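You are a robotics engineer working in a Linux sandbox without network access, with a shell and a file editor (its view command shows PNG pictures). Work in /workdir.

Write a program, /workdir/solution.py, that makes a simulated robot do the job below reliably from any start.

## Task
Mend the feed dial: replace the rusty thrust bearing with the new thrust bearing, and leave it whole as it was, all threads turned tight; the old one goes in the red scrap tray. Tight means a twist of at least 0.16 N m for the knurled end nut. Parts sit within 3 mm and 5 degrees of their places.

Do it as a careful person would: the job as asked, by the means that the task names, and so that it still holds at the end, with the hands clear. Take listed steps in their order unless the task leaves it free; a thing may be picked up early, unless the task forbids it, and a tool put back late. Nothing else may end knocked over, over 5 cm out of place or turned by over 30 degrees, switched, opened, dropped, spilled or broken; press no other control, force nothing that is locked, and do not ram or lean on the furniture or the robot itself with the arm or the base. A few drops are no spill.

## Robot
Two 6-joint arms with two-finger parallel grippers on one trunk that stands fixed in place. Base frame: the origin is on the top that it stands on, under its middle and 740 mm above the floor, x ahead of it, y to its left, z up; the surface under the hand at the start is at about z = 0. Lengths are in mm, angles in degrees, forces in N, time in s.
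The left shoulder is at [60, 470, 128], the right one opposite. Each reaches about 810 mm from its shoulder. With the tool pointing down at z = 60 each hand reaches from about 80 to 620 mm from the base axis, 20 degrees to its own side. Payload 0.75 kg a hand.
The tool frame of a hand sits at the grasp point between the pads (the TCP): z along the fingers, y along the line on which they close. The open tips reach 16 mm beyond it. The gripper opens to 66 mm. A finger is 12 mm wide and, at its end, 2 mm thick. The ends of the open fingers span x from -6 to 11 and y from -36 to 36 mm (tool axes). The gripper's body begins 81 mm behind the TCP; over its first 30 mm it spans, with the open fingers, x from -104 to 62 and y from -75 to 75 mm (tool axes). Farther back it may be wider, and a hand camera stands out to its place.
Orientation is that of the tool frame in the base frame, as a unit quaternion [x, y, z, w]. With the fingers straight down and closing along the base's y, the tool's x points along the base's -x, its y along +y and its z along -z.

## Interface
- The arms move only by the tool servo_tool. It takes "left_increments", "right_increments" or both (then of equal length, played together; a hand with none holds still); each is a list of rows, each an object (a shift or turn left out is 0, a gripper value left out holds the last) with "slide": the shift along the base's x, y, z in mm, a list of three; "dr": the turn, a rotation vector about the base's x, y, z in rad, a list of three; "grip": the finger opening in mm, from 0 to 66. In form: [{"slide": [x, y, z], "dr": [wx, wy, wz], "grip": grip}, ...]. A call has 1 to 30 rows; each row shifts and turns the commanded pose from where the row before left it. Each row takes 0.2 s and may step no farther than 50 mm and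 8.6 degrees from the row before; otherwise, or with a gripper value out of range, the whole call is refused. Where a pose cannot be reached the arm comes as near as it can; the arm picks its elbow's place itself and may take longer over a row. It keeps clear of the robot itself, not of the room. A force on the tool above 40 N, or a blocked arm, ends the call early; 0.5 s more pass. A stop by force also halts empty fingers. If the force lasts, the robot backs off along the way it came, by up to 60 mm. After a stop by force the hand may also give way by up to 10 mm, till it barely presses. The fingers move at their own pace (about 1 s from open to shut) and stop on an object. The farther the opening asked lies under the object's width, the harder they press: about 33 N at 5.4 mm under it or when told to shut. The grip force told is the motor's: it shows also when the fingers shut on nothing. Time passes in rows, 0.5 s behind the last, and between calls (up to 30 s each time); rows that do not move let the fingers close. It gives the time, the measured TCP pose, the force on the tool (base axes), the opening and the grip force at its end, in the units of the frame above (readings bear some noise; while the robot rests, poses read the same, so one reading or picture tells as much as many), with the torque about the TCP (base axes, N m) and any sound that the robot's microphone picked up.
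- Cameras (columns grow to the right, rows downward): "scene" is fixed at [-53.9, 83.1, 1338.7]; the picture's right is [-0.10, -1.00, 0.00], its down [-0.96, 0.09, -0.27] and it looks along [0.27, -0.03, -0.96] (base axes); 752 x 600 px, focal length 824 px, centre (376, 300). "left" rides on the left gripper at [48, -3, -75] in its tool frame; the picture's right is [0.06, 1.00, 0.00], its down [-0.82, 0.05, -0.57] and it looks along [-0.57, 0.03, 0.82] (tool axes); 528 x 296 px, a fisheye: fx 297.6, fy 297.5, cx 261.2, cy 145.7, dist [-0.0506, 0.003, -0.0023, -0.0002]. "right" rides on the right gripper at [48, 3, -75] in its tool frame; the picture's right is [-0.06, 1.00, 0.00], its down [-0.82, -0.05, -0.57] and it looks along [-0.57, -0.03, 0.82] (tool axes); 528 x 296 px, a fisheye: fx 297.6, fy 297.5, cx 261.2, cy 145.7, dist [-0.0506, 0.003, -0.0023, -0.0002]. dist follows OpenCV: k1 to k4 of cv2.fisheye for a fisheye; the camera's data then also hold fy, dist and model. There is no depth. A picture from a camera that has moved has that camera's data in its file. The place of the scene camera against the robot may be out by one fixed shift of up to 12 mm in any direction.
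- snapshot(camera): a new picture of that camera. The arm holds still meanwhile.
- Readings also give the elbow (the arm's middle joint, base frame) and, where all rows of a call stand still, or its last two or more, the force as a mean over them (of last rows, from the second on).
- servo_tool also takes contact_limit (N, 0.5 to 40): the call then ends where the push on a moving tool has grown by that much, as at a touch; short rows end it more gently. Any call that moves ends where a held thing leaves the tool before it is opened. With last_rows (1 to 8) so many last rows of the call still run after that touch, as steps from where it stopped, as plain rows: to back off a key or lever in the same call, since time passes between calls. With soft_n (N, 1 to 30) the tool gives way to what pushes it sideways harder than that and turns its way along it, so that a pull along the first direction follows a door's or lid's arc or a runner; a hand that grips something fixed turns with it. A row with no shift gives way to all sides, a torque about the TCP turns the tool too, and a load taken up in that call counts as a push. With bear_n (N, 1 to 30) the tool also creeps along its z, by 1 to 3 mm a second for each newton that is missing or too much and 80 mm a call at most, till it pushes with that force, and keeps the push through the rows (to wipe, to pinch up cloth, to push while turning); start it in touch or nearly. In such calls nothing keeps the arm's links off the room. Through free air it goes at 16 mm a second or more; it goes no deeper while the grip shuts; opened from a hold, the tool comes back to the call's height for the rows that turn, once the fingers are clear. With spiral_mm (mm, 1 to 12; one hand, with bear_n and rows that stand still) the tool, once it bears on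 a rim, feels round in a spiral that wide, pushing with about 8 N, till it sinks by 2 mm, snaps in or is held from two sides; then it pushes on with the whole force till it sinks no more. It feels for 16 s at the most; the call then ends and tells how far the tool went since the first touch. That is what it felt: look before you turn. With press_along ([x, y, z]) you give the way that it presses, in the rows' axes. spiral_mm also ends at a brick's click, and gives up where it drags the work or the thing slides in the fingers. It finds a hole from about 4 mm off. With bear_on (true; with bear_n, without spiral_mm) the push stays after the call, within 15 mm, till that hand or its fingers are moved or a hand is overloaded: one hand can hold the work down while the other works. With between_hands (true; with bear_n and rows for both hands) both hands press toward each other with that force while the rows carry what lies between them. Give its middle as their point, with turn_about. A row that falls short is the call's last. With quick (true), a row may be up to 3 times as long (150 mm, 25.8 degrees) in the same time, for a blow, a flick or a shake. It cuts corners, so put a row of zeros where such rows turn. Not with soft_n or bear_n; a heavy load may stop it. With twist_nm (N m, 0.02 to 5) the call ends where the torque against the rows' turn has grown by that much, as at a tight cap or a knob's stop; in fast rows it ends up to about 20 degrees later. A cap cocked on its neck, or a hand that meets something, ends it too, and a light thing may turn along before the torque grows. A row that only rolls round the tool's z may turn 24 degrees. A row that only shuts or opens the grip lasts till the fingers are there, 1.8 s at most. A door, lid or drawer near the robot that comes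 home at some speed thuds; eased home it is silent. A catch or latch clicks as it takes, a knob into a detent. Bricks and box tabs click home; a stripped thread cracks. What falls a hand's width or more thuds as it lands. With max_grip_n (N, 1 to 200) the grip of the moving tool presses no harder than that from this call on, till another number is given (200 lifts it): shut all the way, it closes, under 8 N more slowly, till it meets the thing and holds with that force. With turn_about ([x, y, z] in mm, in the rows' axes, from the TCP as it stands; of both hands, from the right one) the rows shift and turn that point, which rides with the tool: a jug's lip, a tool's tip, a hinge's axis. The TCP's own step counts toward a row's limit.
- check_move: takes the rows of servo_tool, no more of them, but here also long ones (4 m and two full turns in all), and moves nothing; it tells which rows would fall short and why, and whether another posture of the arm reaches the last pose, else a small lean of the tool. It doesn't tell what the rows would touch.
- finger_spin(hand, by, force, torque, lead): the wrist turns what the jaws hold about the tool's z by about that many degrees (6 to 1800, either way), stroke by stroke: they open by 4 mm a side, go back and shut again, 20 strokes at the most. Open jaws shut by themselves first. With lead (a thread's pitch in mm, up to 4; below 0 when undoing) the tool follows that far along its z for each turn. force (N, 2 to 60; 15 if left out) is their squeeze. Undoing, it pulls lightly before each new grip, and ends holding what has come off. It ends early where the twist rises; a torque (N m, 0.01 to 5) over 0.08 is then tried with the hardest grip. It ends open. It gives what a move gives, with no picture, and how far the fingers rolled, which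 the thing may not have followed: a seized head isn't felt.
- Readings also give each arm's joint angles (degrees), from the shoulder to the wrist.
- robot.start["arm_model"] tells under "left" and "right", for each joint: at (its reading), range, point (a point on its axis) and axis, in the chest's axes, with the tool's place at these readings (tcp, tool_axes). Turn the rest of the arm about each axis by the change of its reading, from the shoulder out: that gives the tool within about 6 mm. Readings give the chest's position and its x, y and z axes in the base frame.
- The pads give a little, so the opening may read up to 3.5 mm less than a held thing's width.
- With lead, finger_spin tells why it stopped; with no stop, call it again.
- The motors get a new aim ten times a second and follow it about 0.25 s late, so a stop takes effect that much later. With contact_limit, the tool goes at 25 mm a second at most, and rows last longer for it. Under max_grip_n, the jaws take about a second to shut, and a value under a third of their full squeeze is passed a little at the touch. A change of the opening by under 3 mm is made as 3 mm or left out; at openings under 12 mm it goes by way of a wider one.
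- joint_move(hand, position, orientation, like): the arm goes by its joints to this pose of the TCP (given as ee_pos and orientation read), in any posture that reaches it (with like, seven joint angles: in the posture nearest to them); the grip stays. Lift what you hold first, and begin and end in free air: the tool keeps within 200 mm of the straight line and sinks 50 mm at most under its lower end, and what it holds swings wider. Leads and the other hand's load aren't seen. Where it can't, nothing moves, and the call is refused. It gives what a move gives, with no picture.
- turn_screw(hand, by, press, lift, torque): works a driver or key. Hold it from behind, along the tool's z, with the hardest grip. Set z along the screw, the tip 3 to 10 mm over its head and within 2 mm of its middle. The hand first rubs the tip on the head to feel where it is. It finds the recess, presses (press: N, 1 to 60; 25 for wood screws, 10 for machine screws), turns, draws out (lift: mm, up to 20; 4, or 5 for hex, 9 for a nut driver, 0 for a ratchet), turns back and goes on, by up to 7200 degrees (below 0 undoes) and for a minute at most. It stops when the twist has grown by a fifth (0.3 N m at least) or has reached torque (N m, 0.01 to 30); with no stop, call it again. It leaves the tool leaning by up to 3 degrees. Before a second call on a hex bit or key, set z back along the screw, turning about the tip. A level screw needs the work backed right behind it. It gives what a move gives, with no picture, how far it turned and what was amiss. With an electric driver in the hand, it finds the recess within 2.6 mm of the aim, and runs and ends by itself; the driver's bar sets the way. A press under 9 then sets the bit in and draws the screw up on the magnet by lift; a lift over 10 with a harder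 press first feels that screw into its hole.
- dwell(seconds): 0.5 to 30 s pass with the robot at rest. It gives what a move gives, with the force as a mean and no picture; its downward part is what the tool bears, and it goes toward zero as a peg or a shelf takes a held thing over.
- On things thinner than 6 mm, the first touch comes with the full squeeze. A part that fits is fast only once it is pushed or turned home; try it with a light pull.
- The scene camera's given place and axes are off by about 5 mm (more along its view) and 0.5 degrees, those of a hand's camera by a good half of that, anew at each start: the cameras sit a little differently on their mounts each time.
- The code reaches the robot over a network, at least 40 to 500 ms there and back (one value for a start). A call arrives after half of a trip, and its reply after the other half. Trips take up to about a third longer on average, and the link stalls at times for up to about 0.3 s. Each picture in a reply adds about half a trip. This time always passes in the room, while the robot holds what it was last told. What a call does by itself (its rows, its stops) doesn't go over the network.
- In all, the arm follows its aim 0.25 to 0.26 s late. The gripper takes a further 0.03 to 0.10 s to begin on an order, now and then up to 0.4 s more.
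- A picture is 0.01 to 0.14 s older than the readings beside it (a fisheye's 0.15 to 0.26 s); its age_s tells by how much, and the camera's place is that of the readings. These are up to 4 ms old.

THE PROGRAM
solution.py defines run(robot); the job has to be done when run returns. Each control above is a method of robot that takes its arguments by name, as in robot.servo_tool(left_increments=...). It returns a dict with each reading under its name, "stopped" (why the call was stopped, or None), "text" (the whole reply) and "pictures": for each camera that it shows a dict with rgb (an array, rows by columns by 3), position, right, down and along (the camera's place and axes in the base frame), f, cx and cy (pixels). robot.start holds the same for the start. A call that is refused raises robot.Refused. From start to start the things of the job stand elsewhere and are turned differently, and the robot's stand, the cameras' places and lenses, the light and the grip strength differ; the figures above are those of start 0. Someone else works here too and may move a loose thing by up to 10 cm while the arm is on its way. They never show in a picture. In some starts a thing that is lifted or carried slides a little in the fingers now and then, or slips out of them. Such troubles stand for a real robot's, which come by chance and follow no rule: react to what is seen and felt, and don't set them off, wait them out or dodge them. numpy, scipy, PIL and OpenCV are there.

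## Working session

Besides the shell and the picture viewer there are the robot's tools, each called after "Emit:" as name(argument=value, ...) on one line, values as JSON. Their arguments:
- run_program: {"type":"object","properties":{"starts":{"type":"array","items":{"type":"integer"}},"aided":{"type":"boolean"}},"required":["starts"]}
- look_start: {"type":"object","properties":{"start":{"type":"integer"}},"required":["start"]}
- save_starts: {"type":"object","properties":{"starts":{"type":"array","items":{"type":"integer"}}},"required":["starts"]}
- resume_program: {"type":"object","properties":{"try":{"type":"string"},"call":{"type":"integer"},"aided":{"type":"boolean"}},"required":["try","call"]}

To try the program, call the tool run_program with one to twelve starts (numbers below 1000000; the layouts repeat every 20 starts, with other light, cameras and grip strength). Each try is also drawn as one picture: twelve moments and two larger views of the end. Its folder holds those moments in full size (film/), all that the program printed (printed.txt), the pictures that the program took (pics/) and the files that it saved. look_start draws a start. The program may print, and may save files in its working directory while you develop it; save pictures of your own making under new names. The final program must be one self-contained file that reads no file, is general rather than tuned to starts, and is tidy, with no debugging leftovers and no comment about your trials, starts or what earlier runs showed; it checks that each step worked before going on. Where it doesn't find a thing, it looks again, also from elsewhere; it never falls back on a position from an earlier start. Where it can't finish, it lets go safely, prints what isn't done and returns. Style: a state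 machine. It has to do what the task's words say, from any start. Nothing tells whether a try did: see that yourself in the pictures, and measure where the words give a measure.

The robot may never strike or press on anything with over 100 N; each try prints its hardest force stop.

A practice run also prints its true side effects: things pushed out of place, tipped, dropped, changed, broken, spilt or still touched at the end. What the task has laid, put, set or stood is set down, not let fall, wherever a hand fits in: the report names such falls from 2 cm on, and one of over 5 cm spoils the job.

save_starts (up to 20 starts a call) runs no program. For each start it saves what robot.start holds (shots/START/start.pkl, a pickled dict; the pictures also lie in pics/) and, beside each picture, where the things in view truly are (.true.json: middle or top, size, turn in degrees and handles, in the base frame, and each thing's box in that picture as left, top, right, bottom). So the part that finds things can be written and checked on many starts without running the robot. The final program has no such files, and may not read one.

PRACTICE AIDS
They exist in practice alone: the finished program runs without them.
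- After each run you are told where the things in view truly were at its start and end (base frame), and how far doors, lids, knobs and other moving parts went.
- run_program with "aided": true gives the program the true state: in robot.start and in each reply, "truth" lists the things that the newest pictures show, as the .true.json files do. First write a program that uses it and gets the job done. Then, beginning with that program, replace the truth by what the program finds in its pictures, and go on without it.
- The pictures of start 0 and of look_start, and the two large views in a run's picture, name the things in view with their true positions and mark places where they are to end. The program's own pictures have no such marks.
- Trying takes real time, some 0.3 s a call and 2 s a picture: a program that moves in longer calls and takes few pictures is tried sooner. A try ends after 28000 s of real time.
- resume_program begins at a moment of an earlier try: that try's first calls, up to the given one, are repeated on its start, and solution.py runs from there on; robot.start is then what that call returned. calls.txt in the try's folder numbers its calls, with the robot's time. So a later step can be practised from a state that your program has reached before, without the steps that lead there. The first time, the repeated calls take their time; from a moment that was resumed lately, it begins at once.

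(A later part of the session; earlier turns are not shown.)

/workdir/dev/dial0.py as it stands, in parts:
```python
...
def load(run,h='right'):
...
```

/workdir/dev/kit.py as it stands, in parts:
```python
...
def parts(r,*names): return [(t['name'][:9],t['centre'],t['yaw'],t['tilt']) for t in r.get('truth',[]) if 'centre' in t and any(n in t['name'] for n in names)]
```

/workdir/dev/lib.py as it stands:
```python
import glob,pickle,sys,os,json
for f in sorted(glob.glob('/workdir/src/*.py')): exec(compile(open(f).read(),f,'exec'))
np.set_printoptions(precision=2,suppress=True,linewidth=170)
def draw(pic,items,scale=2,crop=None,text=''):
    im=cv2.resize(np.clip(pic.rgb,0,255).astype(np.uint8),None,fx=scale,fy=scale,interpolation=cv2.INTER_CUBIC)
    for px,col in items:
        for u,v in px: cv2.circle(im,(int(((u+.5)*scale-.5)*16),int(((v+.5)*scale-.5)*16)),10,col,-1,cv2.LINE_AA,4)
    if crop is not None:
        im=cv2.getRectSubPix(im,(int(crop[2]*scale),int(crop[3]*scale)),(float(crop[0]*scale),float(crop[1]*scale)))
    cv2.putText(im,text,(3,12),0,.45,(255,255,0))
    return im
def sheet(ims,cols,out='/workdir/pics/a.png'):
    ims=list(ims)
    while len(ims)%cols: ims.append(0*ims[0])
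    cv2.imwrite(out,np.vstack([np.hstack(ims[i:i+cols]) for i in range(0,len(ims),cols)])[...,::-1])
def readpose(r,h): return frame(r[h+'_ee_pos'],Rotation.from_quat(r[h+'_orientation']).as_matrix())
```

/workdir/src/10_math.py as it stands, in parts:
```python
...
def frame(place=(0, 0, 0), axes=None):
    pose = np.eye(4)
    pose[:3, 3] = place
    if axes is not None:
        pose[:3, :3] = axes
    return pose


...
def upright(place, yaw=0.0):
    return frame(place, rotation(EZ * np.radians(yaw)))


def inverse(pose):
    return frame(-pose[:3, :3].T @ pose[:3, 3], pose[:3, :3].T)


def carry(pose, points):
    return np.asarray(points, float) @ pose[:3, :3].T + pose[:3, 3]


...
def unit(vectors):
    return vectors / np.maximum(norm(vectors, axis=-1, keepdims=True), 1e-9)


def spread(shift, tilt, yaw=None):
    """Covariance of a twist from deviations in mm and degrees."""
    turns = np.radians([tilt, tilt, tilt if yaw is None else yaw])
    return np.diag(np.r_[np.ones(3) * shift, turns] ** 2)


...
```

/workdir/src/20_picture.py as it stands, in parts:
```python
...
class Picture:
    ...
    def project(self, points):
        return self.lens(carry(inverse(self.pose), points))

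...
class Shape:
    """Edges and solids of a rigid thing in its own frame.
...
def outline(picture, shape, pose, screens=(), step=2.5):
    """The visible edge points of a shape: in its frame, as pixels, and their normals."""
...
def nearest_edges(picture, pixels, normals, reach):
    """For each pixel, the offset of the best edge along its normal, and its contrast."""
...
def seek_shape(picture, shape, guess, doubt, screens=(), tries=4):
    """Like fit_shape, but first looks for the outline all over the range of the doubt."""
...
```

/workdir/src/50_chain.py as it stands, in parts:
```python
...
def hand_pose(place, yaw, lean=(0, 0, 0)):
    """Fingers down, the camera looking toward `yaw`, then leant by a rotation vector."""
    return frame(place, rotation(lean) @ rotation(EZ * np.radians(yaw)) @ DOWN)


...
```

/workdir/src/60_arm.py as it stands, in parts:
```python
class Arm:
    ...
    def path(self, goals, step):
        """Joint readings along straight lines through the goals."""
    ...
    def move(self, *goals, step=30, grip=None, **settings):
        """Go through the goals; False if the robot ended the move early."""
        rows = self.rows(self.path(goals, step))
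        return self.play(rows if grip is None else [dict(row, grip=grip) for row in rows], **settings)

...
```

View /workdir/pics/a.png

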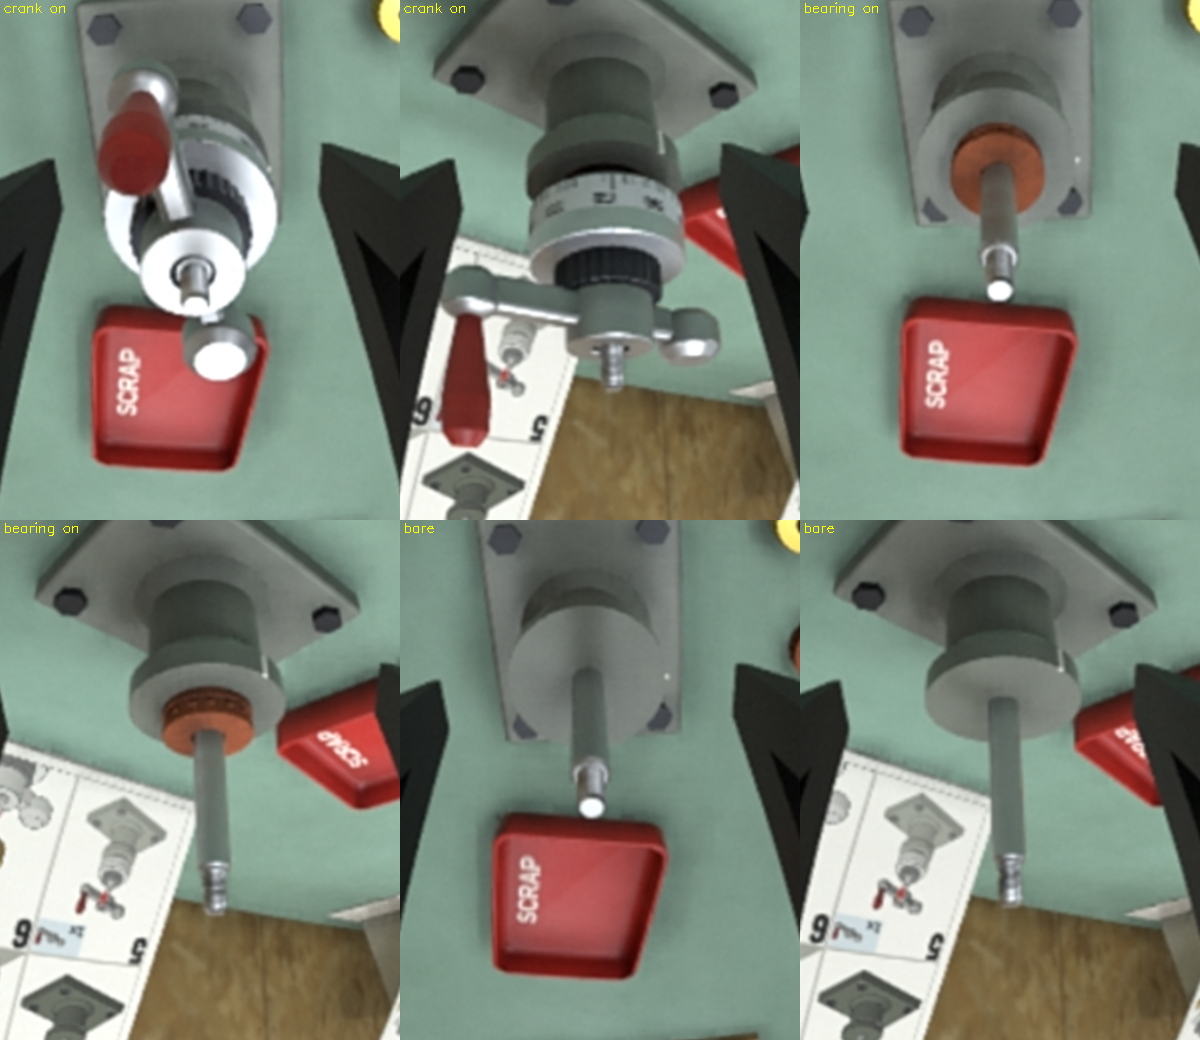

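```bash
cd /workdir && python3 - <<'E'
import sys; sys.path.insert(0,'/workdir/dev')
from kit import *
pics,dial,log=pickle.load(open('runs/010_start4/log.pkl','rb'))
last=None
for i,(n,k,r) in enumerate(log[:45]):
    c=parts(r,'crank')
    if c and c!=last: print(i+1,n,c,r.get('right_ee_pos'),r.get('right_width')); last=c
    if i<24 and n!='snapshot': print('   ',i+1,r['right_ee_pos'],r['right_width'],len(k['right_increments']))
S=[x for x in pics if x[0].endswith(('held','back'))]
sheet([draw(x[1],[],1.2,(264,148,250,296),x[0]) for x in S],4)
E
```

```text
1 servo_tool [('ball cran', [320.0, -86.0, 143.0], -90.0, 0)] [320.4, -71.7, 204.6] 26.3
    1 [320.4, -71.7, 204.6] 26.3 4
    2 [214.5, -121.9, 222.4] 26.3 23
    3 [214.6, -125.9, 48.4] 26.3 6
    4 [215.8, -123.6, 44.9] 26.3 2
    5 [217.0, -122.0, 46.2] 26.3 2
    7 [216.8, -119.0, 30.6] 26.3 4
    8 [215.4, -119.1, 26.0] 26.3 2
    9 [214.4, -119.7, 23.1] 26.3 1
10 servo_tool [('ball cran', [320.0, -86.0, 143.0], -89.0, 0)] [214.3, -119.6, 22.9] 26.3
    10 [214.3, -119.6, 22.9] 26.3 1
    11 [214.3, -119.6, 22.6] 26.3 2
    12 [214.4, -119.6, 22.6] 26.3 1
13 servo_tool [('ball cran', [320.0, -86.0, 143.0], -88.0, 0)] [214.7, -119.7, 20.5] 45.3
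    13 [214.7, -119.7, 20.5] 45.3 1
15 servo_tool [('ball cran', [321.0, -86.0, 143.0], -79.0, 0)] [222.1, -128.7, 60.2] 45.3
    15 [222.1, -128.7, 60.2] 45.3 5
    17 [218.5, -120.1, 111.4] 45.3 2
    19 [220.2, -116.7, 216.5] 45.3 4
    20 [318.4, -121.9, 194.6] 45.3 6
    22 [255.0, -134.4, 204.7] 45.3 7
    24 [234.4, -148.8, 159.0] 45.3 5
42 servo_tool [('ball cran', [321.0, -86.0, 153.0], -79.0, 0)] [317.5, -69.9, 149.6] 28.9
43 servo_tool [('ball cran', [321.0, -84.0, 176.0], -79.0, 0)] [317.3, -68.2, 172.3] 28.9
44 servo_tool [('ball cran', [322.0, -85.0, 212.0], -78.0, 1)] [318.4, -69.8, 208.5] 28.9
```

View /workdir/pics/a.png

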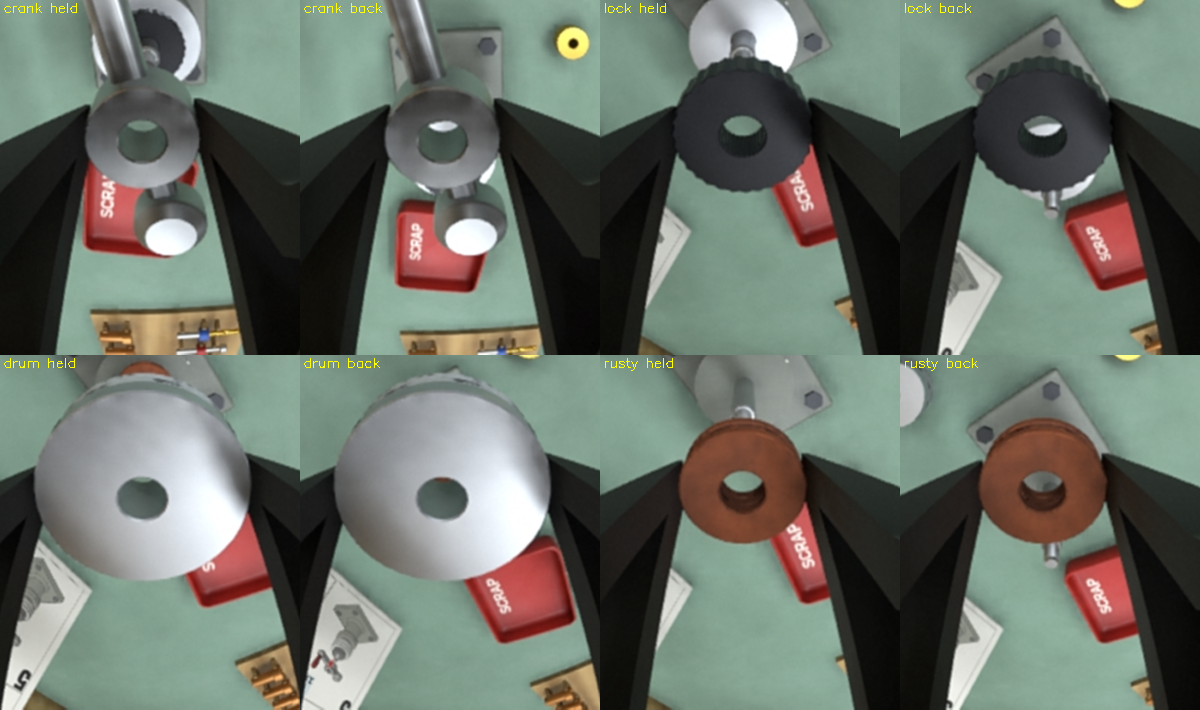

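```bash
cd /workdir && cat > dev/t2.py <<'E'
import sys; sys.path.insert(0,'/workdir/dev')
from kit import *
pics,dial,log=pickle.load(open('runs/010_start4/log.pkl','rb'))
S={'crank':(CRANK,116,11),'lock':(RING,104,0),'drum':(DRUM,82,0),'rusty':(BEARING,70,0),'nut':(NUT,135,0)}
ims=[];H={}
for tag,p,tool,w,tr in pics:
    n,*k=tag.split(); k=k[0] if k else ''
    if n not in S or k=='on': continue
    sh,z,yaw=S[n]
    if k in('open','shut'): g=upright(dial[:3,3]+EZ*z,yaw); H[n]=inverse(tool)@g
    elif k in('held','back','over'): g=tool@H.get(n,inverse(hand_pose((0,0,21),0)))
    else:
        t=[t for t in tr if n in t['name'] and 'centre' in t]
        if not t: continue
        t=t[0]; g=upright(np.array(t['centre'])*[1,1,0],t['yaw']+90)@frame((0,6*(n=='crank'),0))
    f=seek_shape(p,sh,g,spread(2,2,3)); d=gap(f.pose,g); R=tool[:3,:3].T
    print('%-12s %.2f %3d'%(tag,f.share,f.count),'tool axes',R@d[:3],np.degrees(R@d[3:]))
    if k in('held','left'):
        px=outline(p,sh,f.pose)[1]; c=px.mean(0); ims.append(draw(p,[(px,(255,0,255))],1.5 if k=='held' else 2,(*c,*((200,200) if k=='held' else (150,150))),tag))
sheet(ims,5)
E
python3 dev/t2.py
```

```text
nut over     0.71 167 tool axes [ 0.02 -0.05  0.03] [-0.23 -1.73  0.  ]
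nut down     0.73 259 tool axes [ 0.03  1.6  -0.25] [-0.13  0.56 -0.  ]
nut left     0.77 201 tool axes [ 0.12  0.99 -0.52] [ 0.07  0.74 -0.01]
nut high     0.73 136 tool axes [-0.19  0.97 -0.42] [-0.09 -0.75  0.  ]
crank open   0.80 279 tool axes [-0.16 -0.71 -0.04] [-0.22 -0.19  0.36]
crank shut   0.91 190 tool axes [-0.66 -0.51  0.76] [ 0.06 -0.96 -0.13]
crank held   0.93 182 tool axes [-0.28 -0.31  0.24] [-0.21 -0.92 -0.14]
crank back   0.90 181 tool axes [-0.29 -0.41  0.16] [-0.09 -0.85 -0.26]
crank over   0.85 188 tool axes [-0.87 -0.54  0.96] [ 0.05 -1.53 -0.44]
crank down   0.76 290 tool axes [-1.19  0.56  0.93] [-0.43 -0.08 -0.49]
crank left   0.76 202 tool axes [-0.24  0.57  0.02] [-0.68  0.24 -0.43]
crank high   0.85 146 tool axes [-0.31  0.4   0.3 ] [-0.32 -0.07 -0.51]
lock open    0.68 333 tool axes [-0.2  -0.1  -0.46] [ 0.41 -0.44 -0.  ]
lock shut    0.69 272 tool axes [ 0.09 -0.14 -0.51] [ 0.   -0.39 -0.  ]
lock held    0.77 268 tool axes [ 0.24 -0.11 -0.79] [-0.09  1.57  0.02]
lock back    0.74 268 tool axes [ 0.27 -0.12 -0.8 ] [-0.05  1.81  0.06]
lock over    0.70 267 tool axes [ 0.17  0.02 -0.72] [-1.52  1.04  0.05]
lock down    0.72 334 tool axes [-0.43  1.35 -0.89] [-1.53  0.89  0.03]
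lock left    0.81 260 tool axes [ 0.12  1.47 -1.77] [-0.9   1.79 -0.02]
lock high    0.80 184 tool axes [ 0.02  1.18 -1.92] [-0.82  0.44  0.  ]
drum open    0.73 461 tool axes [ 0.38  0.41 -0.27] [-0.99  0.54 -0.  ]
drum shut    0.76 411 tool axes [ 0.03  0.3  -0.75] [-0.51  0.49 -0.  ]
drum held    0.74 410 tool axes [ 0.06  0.3  -0.74] [-0.12  0.67  0.01]
drum back    0.73 412 tool axes [ 0.03  0.3  -0.76] [-0.61  1.34  0.03]
drum over    0.74 411 tool axes [-0.05  0.14 -0.66] [-0.58  1.14  0.01]
drum down    0.75 459 tool axes [-0.3   0.96  0.01] [-0.79  0.86  0.  ]
drum left    0.83 345 tool axes [-0.18  0.9   0.73] [-0.69  0.39 -0.  ]
drum high    0.93 213 tool axes [-0.6   1.    1.37] [-0.6  -1.17 -0.01]
rusty open   0.66 312 tool axes [ 0.44  0.42 -0.84] [-0.41 -1.02 -0.  ]
rusty shut   0.69 238 tool axes [ 0.47  0.62 -0.99] [-0.28 -1.13 -0.01]
rusty held   0.76 239 tool axes [ 0.36  0.52 -0.65] [ 1.7  -0.81  0.01]
rusty back   0.68 242 tool axes [ 0.3   0.65 -0.62] [-0.33 -1.33  0.02]
rusty over   0.72 239 tool axes [ 0.36  0.66 -0.74] [-0.25 -1.13 -0.01]
rusty down   0.71 293 tool axes [-0.35  0.31 -1.9 ] [-0.42 -1.1   0.01]
rusty left   0.80 252 tool axes [ 0.18  0.27 -2.68] [0.02 0.62 0.  ]
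rusty high   0.87 171 tool axes [ 0.13  0.1  -2.62] [-0.46  0.91  0.  ]
```

View /workdir/pics/a.png

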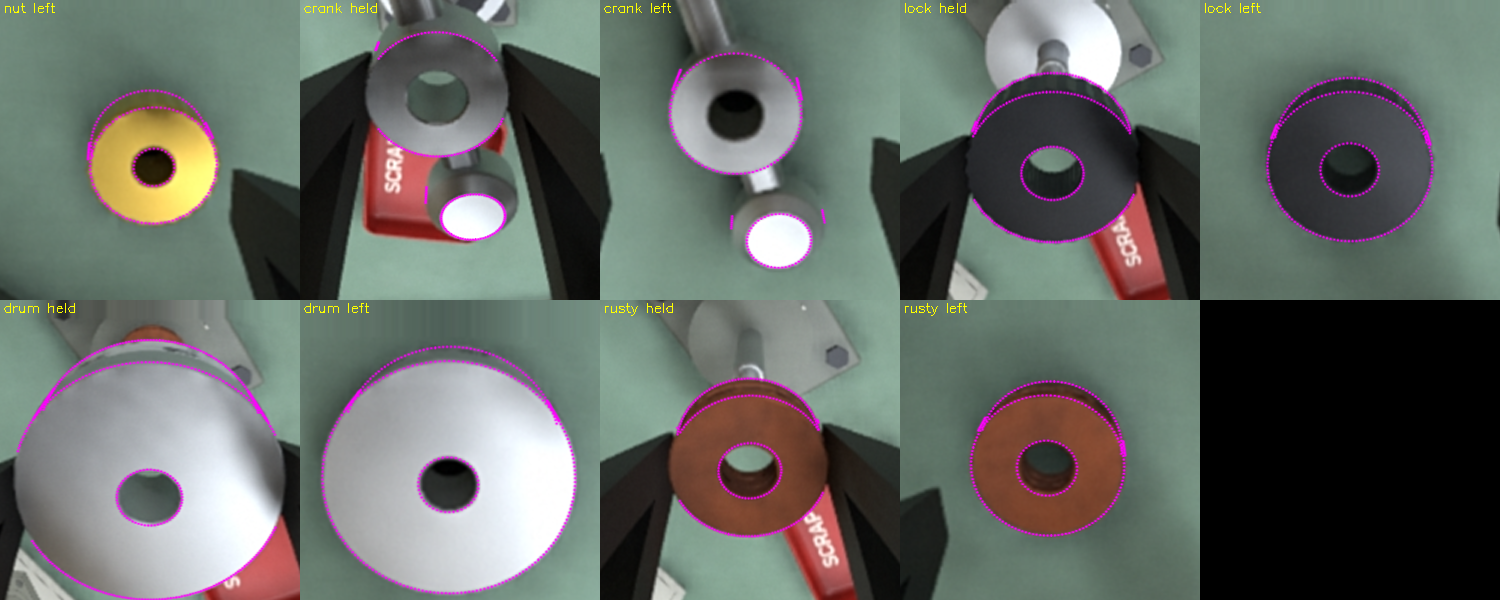

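```bash
cd /workdir && cat > dev/t3.py <<'E'
import sys; sys.path.insert(0,'/workdir/dev')
from kit import *
pics,dial,log=pickle.load(open('runs/010_start4/log.pkl','rb'))
CR=Shape(CRANK.rings+[(0,0,19,6.5),(0,0,0,14.5)],CRANK.walls,CRANK.lines,CRANK.solids)
S={'crank':(CR,116,11),'lock':(RING,104,0),'drum':(DRUM,82,0),'rusty':(BEARING,70,0),'nut':(NUT,135,0)}
def resid(p,sh,pose):
    out=[]
    for kind,lst in (('rings',sh.rings),('walls',sh.walls)):
        for e in lst:
            one=Shape(**{kind:[e]},solids=sh.solids); pts,px,n=outline(p,one,pose,step=1)
            if len(pts)<4: out.append(np.zeros(0)); continue
            o,c=nearest_edges(p,px,n,2.5); rad=unit((pts-[e[0],e[1],0])*[1,1,0]); s=((p.project(carry(pose,pts+.01*rad))-px)*n).sum(1)/.01
            out.append((o/s)[(c>5)&(abs(s)>.5)])
    return out
for n,(sh,z,yaw) in S.items():
  for it in range(4):
    R=[];Z=[]
    for tag,p,tool,w,tr in pics:
        m,*k=tag.split(); k=k[0] if k else ''
        if m!=n or k not in('open','shut','down','left','high'): continue
        if k in('open','shut'): g=upright(dial[:3,3]+EZ*z,yaw)
        else: t=[t for t in tr if n in t['name'] and 'centre' in t][0]; g=upright(np.array(t['centre'])*[1,1,0],t['yaw']+90)@frame((0,6*(n=='crank'),0))
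        Dd=spread(2,.3,3); Dd[2,2]=.05**2
        f=seek_shape(p,sh,g,Dd); R.append(resid(p,sh,f.pose))
    d=[np.median(np.concatenate([r[i] for r in R])) if sum(len(r[i]) for r in R)>10 else 0 for i in range(len(R[0]))]
    sh=Shape([(*e[:3],e[3]+x) for e,x in zip(sh.rings,d)],[(*e[:2],e[2]+x,*e[3:]) for e,x in zip(sh.walls,d[len(sh.rings):])],sh.lines,sh.solids)
  print(n,np.round(sh.rings,2).tolist(),np.round(sh.walls,2).tolist())
SP=Shape(rings=[(0,0,147,3.3),(0,0,133,6),(0,0,134.5,4.8)],walls=[(0,0,6,72,132),(0,0,4,136,146)],solids=[(0,0,5.6,70,132.5),(0,0,3.6,133,146.5)])
ims=[]
for tag,p,tool,w,tr in pics[48:51]:
    px=outline(p,SP,dial,step=4)[1]; c=p.project(dial[:3,3]+EZ*135); ims.append(draw(p,[(px,(255,0,255))],7,(*c,50,60)))
sheet(ims,3)
E
python3 dev/t3.py
```

```text
crank [[0.0, 0.0, 18.7, 14.44], [0.0, 35.0, 18.4, 8.03], [0.0, -50.0, 54.0, 4.0], [0.0, 0.0, 19.0, 6.25], [0.0, 0.0, 0.0, 14.92]] [[0.0, 0.0, 14.52, 1.0, 18.0], [0.0, 35.0, 11.83, 7.0, 14.0], [0.0, -50.0, 7.1, 38.0, 48.0], [0.0, -50.0, 9.0, 5.0, 12.0]]
lock [[0.0, 0.0, 0.0, 18.57], [0.0, 0.0, 12.0, 18.6], [0.0, 0.0, 12.0, 6.39]] [[0.0, 0.0, 18.92, 1.0, 11.0]]
drum [[0.0, 0.0, 0.0, 27.96], [0.0, 0.0, 22.0, 27.65], [0.0, 0.0, 22.0, 6.21]] [[0.0, 0.0, 27.6, 1.0, 21.0]]
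rusty [[0.0, 0.0, 0.0, 16.88], [0.0, 0.0, 12.0, 16.98], [0.0, 0.0, 12.0, 6.24]] [[0.0, 0.0, 17.02, 1.0, 11.0]]
nut [[0.0, 0.0, 18.0, 13.38], [0.0, 0.0, 18.0, 4.52], [0.0, 0.0, 5.0, 13.65]] [[0.0, 0.0, 13.31, 6.0, 17.0]]
```

View /workdir/pics/a.png

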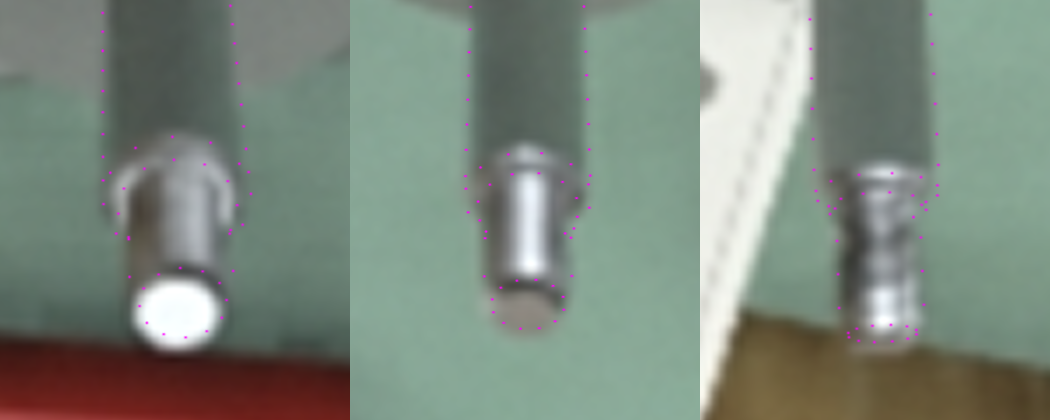

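```bash
cd /workdir && cat > solution.py <<'E'
import sys; sys.path.insert(0,'/workdir/dev')
from kit import *
def run(robot):
    A={h:Arm(robot,h) for h in ('left','right')}; out=dict(start=robot.start,views=[])
    def snap(cam,tag):
        r=robot.snapshot(camera=cam); out['views'].append((tag,cam,r,{h:a.reply for h,a in A.items()}))
    S={'left':1,'right':-1}
    for h,a in A.items(): a.move(hand_pose((230,430*S[h],320),-40*S[h]),step=45)
    snap('scene','clear')
    for h,a in A.items():
        snap(h,'park')
        a.move(hand_pose((150,190*S[h],320),-35*S[h]),step=45); snap(h,'survey')
        a.move(hand_pose((230,430*S[h],320),-40*S[h]),step=45)
    pickle.dump(out,open('log.pkl','wb'))
E
```

```text
(no output)
```

Emit:
run_program(starts=[0,1,3,5,8,9,10,13,15,17], aided=true)

```text
start 0: the program ran to its end; ended at 13 s after 11 calls; force stops 0; side effects: none; picture: runs/011_start0/film.png
truly, at the start (base frame, mm): new thrust bearing middle [262.0, -99.0, 6.0], turned 177.0 degrees; graduated drum middle [370.0, -30.0, 93.0], turned -90.0 degrees; black lock ring middle [370.0, -30.0, 110.0], turned -90.0 degrees; ball crank middle [370.0, -36.0, 143.0], turned -90.0 degrees; knurled end nut middle [370.0, -30.0, 144.0], turned -90.0 degrees; red scrap tray top [402.0, 232.0, 4.0], turned 7.0 degrees; red scrap tray middle [402.0, 232.0, 13.0], turned -173.0 degrees; feed dial leaflet middle [568.0, -98.0, 133.0], turned -103.0 degrees; blue twist drill middle [300.0, 391.0, 30.0], turned -90.0 degrees; bronze reducing sleeve middle [438.0, 391.0, 30.0], turned -90.0 degrees
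truly, at the end (base frame, mm): new thrust bearing middle [262.0, -99.0, 6.0], turned 177.0 degrees; graduated drum middle [370.0, -30.0, 93.0], turned -90.0 degrees; black lock ring middle [370.0, -30.0, 110.0], turned -90.0 degrees; ball crank middle [370.0, -36.0, 143.0], turned -90.0 degrees; knurled end nut middle [370.0, -30.0, 144.0], turned -90.0 degrees; red scrap tray top [402.0, 232.0, 4.0], turned 7.0 degrees; red bar stop middle [309.0, 447.0, 30.0], turned -90.0 degrees; blue twist drill middle [300.0, 391.0, 30.0], turned -90.0 degrees; green countersink middle [309.0, 503.0, 30.0], turned -90.0 degrees; yellow center drill middle [311.0, 559.0, 30.0], turned -90.0 degrees; tooling board middle [355.0, 475.0, 15.0], turned -90.0 degrees; bronze reducing sleeve middle [438.0, 447.0, 30.0], turned -90.0 degrees; bronze reducing sleeve middle [438.0, 391.0, 30.0], turned -90.0 degrees; bronze reducing sleeve middle [438.0, 503.0, 30.0], turned -90.0 degrees; bronze reducing sleeve middle [438.0, 559.0, 30.0], turned -90.0 degrees; red scrap tray middle [402.0, 232.0, 13.0], turned -173.0 degrees

start 1: the program ran to its end; ended at 12 s after 11 calls; force stops 0; side effects: none; picture: runs/011_start1/film.png
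truly, at the start (base frame, mm): new thrust bearing middle [191.0, -11.0, 6.0], turned 87.0 degrees; graduated drum middle [370.0, -30.0, 93.0], turned -90.0 degrees; black lock ring middle [370.0, -30.0, 110.0], turned -90.0 degrees; ball crank middle [370.0, -36.0, 143.0], turned -90.0 degrees; knurled end nut middle [370.0, -30.0, 144.0], turned -90.0 degrees; red scrap tray top [359.0, 223.0, 4.0], turned 84.0 degrees; red scrap tray middle [359.0, 223.0, 13.0], turned -96.0 degrees; blue twist drill middle [300.0, 391.0, 30.0], turned -90.0 degrees; bronze reducing sleeve middle [438.0, 391.0, 30.0], turned -90.0 degrees; feed dial leaflet middle [588.0, -138.0, 133.0], turned -93.0 degrees; red bar stop middle [309.0, 447.0, 30.0], turned -90.0 degrees; bronze reducing sleeve middle [438.0, 447.0, 30.0], turned -90.0 degrees; tooling board middle [355.0, 475.0, 15.0], turned -90.0 degrees; green countersink middle [309.0, 503.0, 30.0], turned -90.0 degrees; bronze reducing sleeve middle [438.0, 503.0, 30.0], turned -90.0 degrees
truly, at the end (base frame, mm): new thrust bearing middle [191.0, -11.0, 6.0], turned 87.0 degrees; graduated drum middle [370.0, -30.0, 93.0], turned -90.0 degrees; black lock ring middle [370.0, -30.0, 110.0], turned -90.0 degrees; ball crank middle [370.0, -36.0, 143.0], turned -90.0 degrees; knurled end nut middle [370.0, -30.0, 144.0], turned -90.0 degrees; red scrap tray top [359.0, 223.0, 4.0], turned 84.0 degrees; red bar stop middle [309.0, 447.0, 30.0], turned -90.0 degrees; blue twist drill middle [300.0, 391.0, 30.0], turned -90.0 degrees; green countersink middle [309.0, 503.0, 30.0], turned -90.0 degrees; yellow center drill middle [310.0, 559.0, 30.0], turned -90.0 degrees; tooling board middle [355.0, 475.0, 15.0],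 turned -90.0 degrees; bronze reducing sleeve middle [438.0, 447.0, 30.0], turned -90.0 degrees; bronze reducing sleeve middle [438.0, 391.0, 30.0], turned -90.0 degrees; bronze reducing sleeve middle [438.0, 503.0, 30.0], turned -90.0 degrees; bronze reducing sleeve middle [438.0, 559.0, 30.0], turned -90.0 degrees; red scrap tray middle [359.0, 223.0, 13.0], turned -96.0 degrees

start 3: the program ran to its end; ended at 13 s after 11 calls; force stops 0; side effects: none; picture: runs/011_start3/film.png
truly, at the start (base frame, mm): new thrust bearing middle [378.0, -165.0, 6.0], turned -58.0 degrees; graduated drum middle [370.0, -30.0, 93.0], turned -90.0 degrees; black lock ring middle [370.0, -30.0, 110.0], turned -90.0 degrees; ball crank middle [370.0, -36.0, 143.0], turned -90.0 degrees; knurled end nut middle [370.0, -30.0, 144.0], turned -90.0 degrees; red scrap tray top [341.0, 164.0, 4.0], turned 71.0 degrees; red scrap tray middle [341.0, 164.0, 13.0], turned -109.0 degrees; blue twist drill middle [300.0, 391.0, 30.0], turned -90.0 degrees; feed dial leaflet middle [608.0, -132.0, 133.0], turned -88.0 degrees; bronze reducing sleeve middle [438.0, 391.0, 30.0], turned -90.0 degrees
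truly, at the end (base frame, mm): new thrust bearing middle [378.0, -165.0, 6.0], turned -58.0 degrees; graduated drum middle [370.0, -30.0, 93.0], turned -90.0 degrees; black lock ring middle [370.0, -30.0, 110.0], turned -90.0 degrees; ball crank middle [370.0, -36.0, 143.0], turned -90.0 degrees; knurled end nut middle [370.0, -30.0, 144.0], turned -90.0 degrees; red scrap tray top [341.0, 164.0, 4.0], turned 71.0 degrees; red bar stop middle [309.0, 447.0, 30.0], turned -90.0 degrees; blue twist drill middle [300.0, 391.0, 30.0], turned -90.0 degrees; green countersink middle [309.0, 503.0, 30.0], turned -90.0 degrees; yellow center drill middle [311.0, 559.0, 30.0], turned -90.0 degrees; tooling board middle [355.0, 475.0, 15.0], turned -90.0 degrees; bronze reducing sleeve middle [438.0, 447.0, 30.0], turned -90.0 degrees; bronze reducing sleeve middle [438.0, 391.0, 30.0], turned -90.0 degrees; bronze reducing sleeve middle [438.0, 503.0, 30.0], turned -90.0 degrees; bronze reducing sleeve middle [438.0, 559.0, 30.0], turned -90.0 degrees; red scrap tray middle [341.0, 164.0, 13.0], turned -109.0 degrees

start 5: the program ran to its end; ended at 13 s after 11 calls; force stops 0; side effects: none; picture: runs/011_start5/film.png
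truly, at the start (base frame, mm): new thrust bearing middle [238.0, -106.0, 6.0], turned -114.0 degrees; graduated drum middle [320.0, -180.0, 93.0], turned -90.0 degrees; black lock ring middle [320.0, -180.0, 110.0], turned -90.0 degrees; ball crank middle [320.0, -186.0, 143.0], turned -90.0 degrees; knurled end nut middle [320.0, -180.0, 144.0], turned -90.0 degrees; red scrap tray top [324.0, 84.0, 4.0], turned 78.0 degrees; yellow center drill middle [260.0, 409.0, 30.0], turned -90.0 degrees; bronze reducing sleeve middle [388.0, 409.0, 30.0], turned -90.0 degrees; green countersink middle [259.0, 353.0, 30.0], turned -90.0 degrees; bronze reducing sleeve middle [388.0, 353.0, 30.0], turned -90.0 degrees; red bar stop middle [259.0, 297.0, 30.0], turned -90.0 degrees; tooling board middle [305.0, 325.0, 15.0], turned -90.0 degrees; bronze reducing sleeve middle [388.0, 297.0, 30.0], turned -90.0 degrees; blue twist drill middle [250.0, 241.0, 30.0], turned -90.0 degrees; bronze reducing sleeve middle [388.0, 241.0, 30.0], turned -90.0 degrees; feed dial leaflet middle [617.0, -222.0, 133.0], turned -90.0 degrees
truly, at the end (base frame, mm): new thrust bearing middle [238.0, -106.0, 6.0], turned -114.0 degrees; graduated drum middle [320.0, -180.0, 93.0], turned -90.0 degrees; black lock ring middle [320.0, -180.0, 110.0], turned -90.0 degrees; ball crank middle [320.0, -186.0, 143.0], turned -90.0 degrees; knurled end nut middle [320.0, -180.0, 144.0], turned -90.0 degrees; red scrap tray top [324.0, 84.0, 4.0], turned 78.0 degrees; yellow center drill middle [260.0, 409.0, 30.0], turned -90.0 degrees; green countersink middle [259.0, 353.0, 30.0], turned -90.0 degrees; red bar stop middle [259.0, 297.0, 30.0], turned -90.0 degrees; bronze reducing sleeve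 middle [388.0, 409.0, 30.0], turned -90.0 degrees; bronze reducing sleeve middle [388.0, 353.0, 30.0], turned -90.0 degrees; tooling board middle [305.0, 325.0, 15.0], turned -90.0 degrees; blue twist drill middle [250.0, 241.0, 30.0], turned -90.0 degrees; bronze reducing sleeve middle [388.0, 297.0, 30.0], turned -90.0 degrees; bronze reducing sleeve middle [388.0, 241.0, 30.0], turned -90.0 degrees

start 8: the program ran to its end; ended at 12 s after 11 calls; force stops 0; side effects: none; picture: runs/011_start8/film.png
truly, at the start (base frame, mm): new thrust bearing middle [171.0, 119.0, 6.0], turned -171.0 degrees; graduated drum middle [320.0, -80.0, 93.0], turned -90.0 degrees; black lock ring middle [320.0, -80.0, 110.0], turned -90.0 degrees; ball crank middle [320.0, -86.0, 143.0], turned -90.0 degrees; knurled end nut middle [320.0, -80.0, 144.0], turned -90.0 degrees; rusty thrust bearing middle [320.0, -80.0, 76.0], turned -90.0 degrees; red scrap tray top [303.0, 117.0, 4.0], turned 80.0 degrees; red scrap tray middle [303.0, 117.0, 13.0], turned -100.0 degrees; feed dial leaflet middle [536.0, -87.0, 133.0], turned -93.0 degrees; blue twist drill middle [250.0, 341.0, 30.0], turned -90.0 degrees; bronze reducing sleeve middle [388.0, 341.0, 30.0], turned -90.0 degrees; red bar stop middle [259.0, 397.0, 30.0], turned -90.0 degrees; bronze reducing sleeve middle [388.0, 397.0, 30.0], turned -90.0 degrees
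truly, at the end (base frame, mm): new thrust bearing middle [171.0, 119.0, 6.0], turned -171.0 degrees; graduated drum middle [320.0, -80.0, 93.0], turned -90.0 degrees; black lock ring middle [320.0, -80.0, 110.0], turned -90.0 degrees; ball crank middle [320.0, -86.0, 143.0], turned -90.0 degrees; knurled end nut middle [320.0, -80.0, 144.0], turned -90.0 degrees; rusty thrust bearing middle [320.0, -80.0, 76.0], turned -90.0 degrees; red scrap tray top [303.0, 117.0, 4.0], turned 80.0 degrees; red bar stop middle [259.0, 397.0, 30.0], turned -90.0 degrees; green countersink middle [259.0, 453.0, 30.0], turned -90.0 degrees; blue twist drill middle [250.0, 341.0, 30.0], turned -90.0 degrees; yellow center drill middle [260.0, 509.0, 30.0], turned -90.0 degrees; tooling board middle [305.0, 425.0, 15.0], turned -90.0 degrees; bronze reducing sleeve middle [388.0, 453.0, 30.0], turned -90.0 degrees; bronze reducing sleeve middle [388.0, 397.0, 30.0], turned -90.0 degrees; bronze reducing sleeve middle [388.0, 509.0, 30.0], turned -90.0 degrees; bronze reducing sleeve middle [388.0, 341.0, 30.0], turned -90.0 degrees

start 9: the program ran to its end; ended at 14 s after 11 calls; force stops 0; side effects: none; picture: runs/011_start9/film.png
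truly, at the start (base frame, mm): new thrust bearing middle [298.0, -83.0, 6.0], turned 66.0 degrees; graduated drum middle [370.0, -30.0, 93.0], turned -90.0 degrees; black lock ring middle [370.0, -30.0, 110.0], turned -90.0 degrees; ball crank middle [370.0, -36.0, 143.0], turned -90.0 degrees; knurled end nut middle [370.0, -30.0, 144.0], turned -90.0 degrees; red scrap tray top [149.0, 41.0, 4.0], turned -122.0 degrees; red scrap tray middle [149.0, 41.0, 13.0], turned 58.0 degrees; blue twist drill middle [300.0, 391.0, 30.0], turned -90.0 degrees; feed dial leaflet middle [582.0, -9.0, 133.0], turned -78.0 degrees; bronze reducing sleeve middle [438.0, 391.0, 30.0], turned -90.0 degrees; red bar stop middle [309.0, 447.0, 30.0], turned -90.0 degrees
truly, at the end (base frame, mm): new thrust bearing middle [298.0, -83.0, 6.0], turned 66.0 degrees; graduated drum middle [370.0, -30.0, 93.0], turned -90.0 degrees; black lock ring middle [370.0, -30.0, 110.0], turned -90.0 degrees; ball crank middle [370.0, -36.0, 143.0], turned -90.0 degrees; knurled end nut middle [370.0, -30.0, 144.0], turned -90.0 degrees; red scrap tray top [149.0, 41.0, 4.0], turned -122.0 degrees; red bar stop middle [309.0, 447.0, 30.0], turned -90.0 degrees; blue twist drill middle [300.0, 391.0, 30.0], turned -90.0 degrees; green countersink middle [309.0, 503.0, 30.0], turned -90.0 degrees; yellow center drill middle [311.0, 559.0, 30.0], turned -90.0 degrees; tooling board middle [355.0, 475.0, 15.0], turned -90.0 degrees; bronze reducing sleeve middle [438.0, 447.0, 30.0], turned -90.0 degrees; bronze reducing sleeve middle [438.0, 391.0, 30.0], turned -90.0 degrees; bronze reducing sleeve middle [438.0, 503.0, 30.0], turned -90.0 degrees; bronze reducing sleeve middle [438.0, 559.0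, 30.0], turned -90.0 degrees

start 10: the program ran to its end; ended at 17 s after 11 calls; force stops 0; side effects: none; picture: runs/011_start10/film.png
truly, at the start (base frame, mm): new thrust bearing middle [202.0, 66.0, 6.0], turned 152.0 degrees; graduated drum middle [320.0, -30.0, 93.0], turned -90.0 degrees; black lock ring middle [320.0, -30.0, 110.0], turned -90.0 degrees; ball crank middle [320.0, -36.0, 143.0], turned -90.0 degrees; knurled end nut middle [320.0, -30.0, 144.0], turned -90.0 degrees; red scrap tray top [391.0, 215.0, 4.0], turned 98.0 degrees; red scrap tray middle [391.0, 215.0, 13.0], turned -82.0 degrees; feed dial leaflet middle [509.0, -136.0, 133.0], turned -81.0 degrees; blue twist drill middle [250.0, 391.0, 30.0], turned -90.0 degrees; bronze reducing sleeve middle [388.0, 391.0, 30.0], turned -90.0 degrees; red bar stop middle [259.0, 447.0, 30.0], turned -90.0 degrees; bronze reducing sleeve middle [388.0, 447.0, 30.0], turned -90.0 degrees; tooling board middle [305.0, 475.0, 15.0], turned -90.0 degrees; green countersink middle [259.0, 503.0, 30.0], turned -90.0 degrees; bronze reducing sleeve middle [388.0, 503.0, 30.0], turned -90.0 degrees
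truly, at the end (base frame, mm): new thrust bearing middle [202.0, 66.0, 6.0], turned 152.0 degrees; graduated drum middle [320.0, -30.0, 93.0], turned -90.0 degrees; black lock ring middle [320.0, -30.0, 110.0], turned -90.0 degrees; ball crank middle [320.0, -36.0, 143.0], turned -90.0 degrees; knurled end nut middle [320.0, -30.0, 144.0], turned -90.0 degrees; red scrap tray top [391.0, 215.0, 4.0], turned 98.0 degrees; red bar stop middle [259.0, 447.0, 30.0], turned -90.0 degrees; blue twist drill middle [250.0, 391.0, 30.0], turned -90.0 degrees; green countersink middle [259.0, 503.0, 30.0], turned -90.0 degrees; yellow center drill middle [260.0, 559.0, 30.0], turned -90.0 degrees; tooling board middle [305.0, 475.0, 15.0], turned -90.0 degrees; bronze reducing sleeve middle [388.0, 447.0, 30.0], turned -90.0 degrees; bronze reducing sleeve middle [388.0, 391.0, 30.0], turned -90.0 degrees; bronze reducing sleeve middle [388.0, 503.0, 30.0], turned -90.0 degrees; bronze reducing sleeve middle [388.0, 559.0, 30.0], turned -90.0 degrees; red scrap tray middle [391.0, 215.0, 13.0], turned -82.0 degrees

start 13: the program ran to its end; ended at 12 s after 11 calls; force stops 0; side effects: none; picture: runs/011_start13/film.png
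truly, at the start (base frame, mm): new thrust bearing middle [222.0, -217.0, 6.0], turned -21.0 degrees; graduated drum middle [320.0, -180.0, 93.0], turned -90.0 degrees; black lock ring middle [320.0, -180.0, 110.0], turned -90.0 degrees; ball crank middle [320.0, -186.0, 143.0], turned -90.0 degrees; knurled end nut middle [320.0, -180.0, 144.0], turned -90.0 degrees; rusty thrust bearing middle [320.0, -180.0, 76.0], turned -90.0 degrees; red scrap tray top [325.0, -39.0, 4.0], turned 15.0 degrees; yellow center drill middle [260.0, 409.0, 30.0], turned -90.0 degrees; bronze reducing sleeve middle [388.0, 409.0, 30.0], turned -90.0 degrees; green countersink middle [259.0, 353.0, 30.0], turned -90.0 degrees; bronze reducing sleeve middle [388.0, 353.0, 30.0], turned -90.0 degrees; red bar stop middle [259.0, 297.0, 30.0], turned -90.0 degrees; tooling board middle [305.0, 325.0, 15.0], turned -90.0 degrees; bronze reducing sleeve middle [388.0, 297.0, 30.0], turned -90.0 degrees; blue twist drill middle [250.0, 241.0, 30.0], turned -90.0 degrees; bronze reducing sleeve middle [388.0, 241.0, 30.0], turned -90.0 degrees
truly, at the end (base frame, mm): new thrust bearing middle [222.0, -217.0, 6.0], turned -21.0 degrees; graduated drum middle [320.0, -180.0, 93.0], turned -90.0 degrees; black lock ring middle [320.0, -180.0, 110.0], turned -90.0 degrees; ball crank middle [320.0, -186.0, 143.0], turned -90.0 degrees; knurled end nut middle [320.0, -180.0, 144.0], turned -90.0 degrees; red scrap tray top [325.0, -39.0, 4.0], turned 15.0 degrees; yellow center drill middle [260.0, 409.0, 30.0], turned -90.0 degrees; green countersink middle [259.0, 353.0, 30.0], turned -90.0 degrees; red bar stop middle [259.0, 297.0, 30.0], turned -90.0 degrees; bronze reducing sleeve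 middle [388.0, 409.0, 30.0], turned -90.0 degrees; bronze reducing sleeve middle [388.0, 353.0, 30.0], turned -90.0 degrees; tooling board middle [305.0, 325.0, 15.0], turned -90.0 degrees; blue twist drill middle [250.0, 241.0, 30.0], turned -90.0 degrees; bronze reducing sleeve middle [388.0, 297.0, 30.0], turned -90.0 degrees; bronze reducing sleeve middle [388.0, 241.0, 30.0], turned -90.0 degrees

start 15: the program ran to its end; ended at 12 s after 11 calls; force stops 0; side effects: none; picture: runs/011_start15/film.png
truly, at the start (base frame, mm): new thrust bearing middle [269.0, 108.0, 6.0], turned 29.0 degrees; graduated drum middle [320.0, 20.0, 93.0], turned -90.0 degrees; black lock ring middle [320.0, 20.0, 110.0], turned -90.0 degrees; ball crank middle [320.0, 14.0, 143.0], turned -90.0 degrees; knurled end nut middle [320.0, 20.0, 144.0], turned -90.0 degrees; red scrap tray top [395.0, 181.0, 4.0], turned 69.0 degrees; red scrap tray middle [395.0, 181.0, 13.0], turned -111.0 degrees; blue twist drill middle [250.0, 441.0, 30.0], turned -90.0 degrees; feed dial leaflet middle [585.0, -29.0, 133.0], turned -89.0 degrees; bronze reducing sleeve middle [388.0, 441.0, 30.0], turned -90.0 degrees; red bar stop middle [259.0, 497.0, 30.0], turned -90.0 degrees; bronze reducing sleeve middle [388.0, 497.0, 30.0], turned -90.0 degrees; tooling board middle [305.0, 525.0, 15.0], turned -90.0 degrees
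truly, at the end (base frame, mm): new thrust bearing middle [269.0, 108.0, 6.0], turned 29.0 degrees; graduated drum middle [320.0, 20.0, 93.0], turned -90.0 degrees; black lock ring middle [320.0, 20.0, 110.0], turned -90.0 degrees; ball crank middle [320.0, 14.0, 143.0], turned -90.0 degrees; knurled end nut middle [320.0, 20.0, 144.0], turned -90.0 degrees; red scrap tray top [395.0, 181.0, 4.0], turned 69.0 degrees; blue twist drill middle [250.0, 441.0, 30.0], turned -90.0 degrees; red bar stop middle [259.0, 497.0, 30.0], turned -90.0 degrees; green countersink middle [259.0, 553.0, 30.0], turned -90.0 degrees; bronze reducing sleeve middle [388.0, 441.0, 30.0], turned -90.0 degrees; bronze reducing sleeve middle [388.0, 497.0, 30.0], turned -90.0 degrees; tooling board middle [305.0, 525.0, 15.0], turned -90.0 degrees; yellow center drill middle [261.0, 609.0, 30.0], turned -90.0 degrees; bronze reducing sleeve middle [388.0, 553.0, 30.0], turned -90.0 degrees; bronze reducing sleeve middle [388.0, 609.0, 30.0], turned -90.0 degrees; red scrap tray middle [395.0, 181.0, 13.0], turned -111.0 degrees

start 17: the program ran to its end; ended at 12 s after 11 calls; force stops 0; side effects: none; picture: runs/011_start17/film.png
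truly, at the start (base frame, mm): new thrust bearing middle [463.0, -43.0, 6.0], turned -151.0 degrees; graduated drum middle [370.0, -130.0, 93.0], turned -90.0 degrees; black lock ring middle [370.0, -130.0, 110.0], turned -90.0 degrees; ball crank middle [370.0, -136.0, 143.0], turned -90.0 degrees; knurled end nut middle [370.0, -130.0, 144.0], turned -90.0 degrees; rusty thrust bearing middle [370.0, -130.0, 76.0], turned -90.0 degrees; red scrap tray top [442.0, 112.0, 4.0], turned 68.0 degrees; yellow center drill middle [310.0, 459.0, 30.0], turned -90.0 degrees; green countersink middle [309.0, 403.0, 30.0], turned -90.0 degrees; red bar stop middle [309.0, 347.0, 30.0], turned -90.0 degrees; bronze reducing sleeve middle [438.0, 459.0, 30.0], turned -90.0 degrees; bronze reducing sleeve middle [438.0, 403.0, 30.0], turned -90.0 degrees; tooling board middle [355.0, 375.0, 15.0], turned -90.0 degrees; bronze reducing sleeve middle [438.0, 347.0, 30.0], turned -90.0 degrees; blue twist drill middle [300.0, 291.0, 30.0], turned -90.0 degrees; bronze reducing sleeve middle [438.0, 291.0, 30.0], turned -90.0 degrees
truly, at the end (base frame, mm): new thrust bearing middle [463.0, -43.0, 6.0], turned -151.0 degrees; graduated drum middle [370.0, -130.0, 93.0], turned -90.0 degrees; black lock ring middle [370.0, -130.0, 110.0], turned -90.0 degrees; ball crank middle [370.0, -136.0, 143.0], turned -90.0 degrees; knurled end nut middle [370.0, -130.0, 144.0], turned -90.0 degrees; red scrap tray top [442.0, 112.0, 4.0], turned 68.0 degrees; green countersink middle [309.0, 403.0, 30.0], turned -90.0 degrees; yellow center drill middle [310.0, 459.0, 30.0], turned -90.0 degrees; red bar stop middle [309.0, 347.0, 30.0], turned -90.0 degrees; blue twist drill middle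 [300.0, 291.0, 30.0], turned -90.0 degrees; tooling board middle [355.0, 375.0, 15.0], turned -90.0 degrees; bronze reducing sleeve middle [438.0, 403.0, 30.0], turned -90.0 degrees; bronze reducing sleeve middle [438.0, 459.0, 30.0], turned -90.0 degrees; bronze reducing sleeve middle [438.0, 347.0, 30.0], turned -90.0 degrees; bronze reducing sleeve middle [438.0, 291.0, 30.0], turned -90.0 degrees
```

```bash
cd /workdir && python3 - <<'E'
import sys; sys.path.insert(0,'/workdir/dev')
from kit import *
ims=[]
for s in (0,5,10,13):
    o=pickle.load(open(f'runs/011_start{s}/log.pkl','rb'))
    for tag,cam,r,_ in o['views']:
        if tag!='park':
            im=r['pictures'][cam]['rgb']; ims.append(cv2.resize(im,(400,240) if cam!='scene' else (300,240),interpolation=cv2.INTER_AREA))
sheet(ims,3)
E
```

```text
(no output)
```

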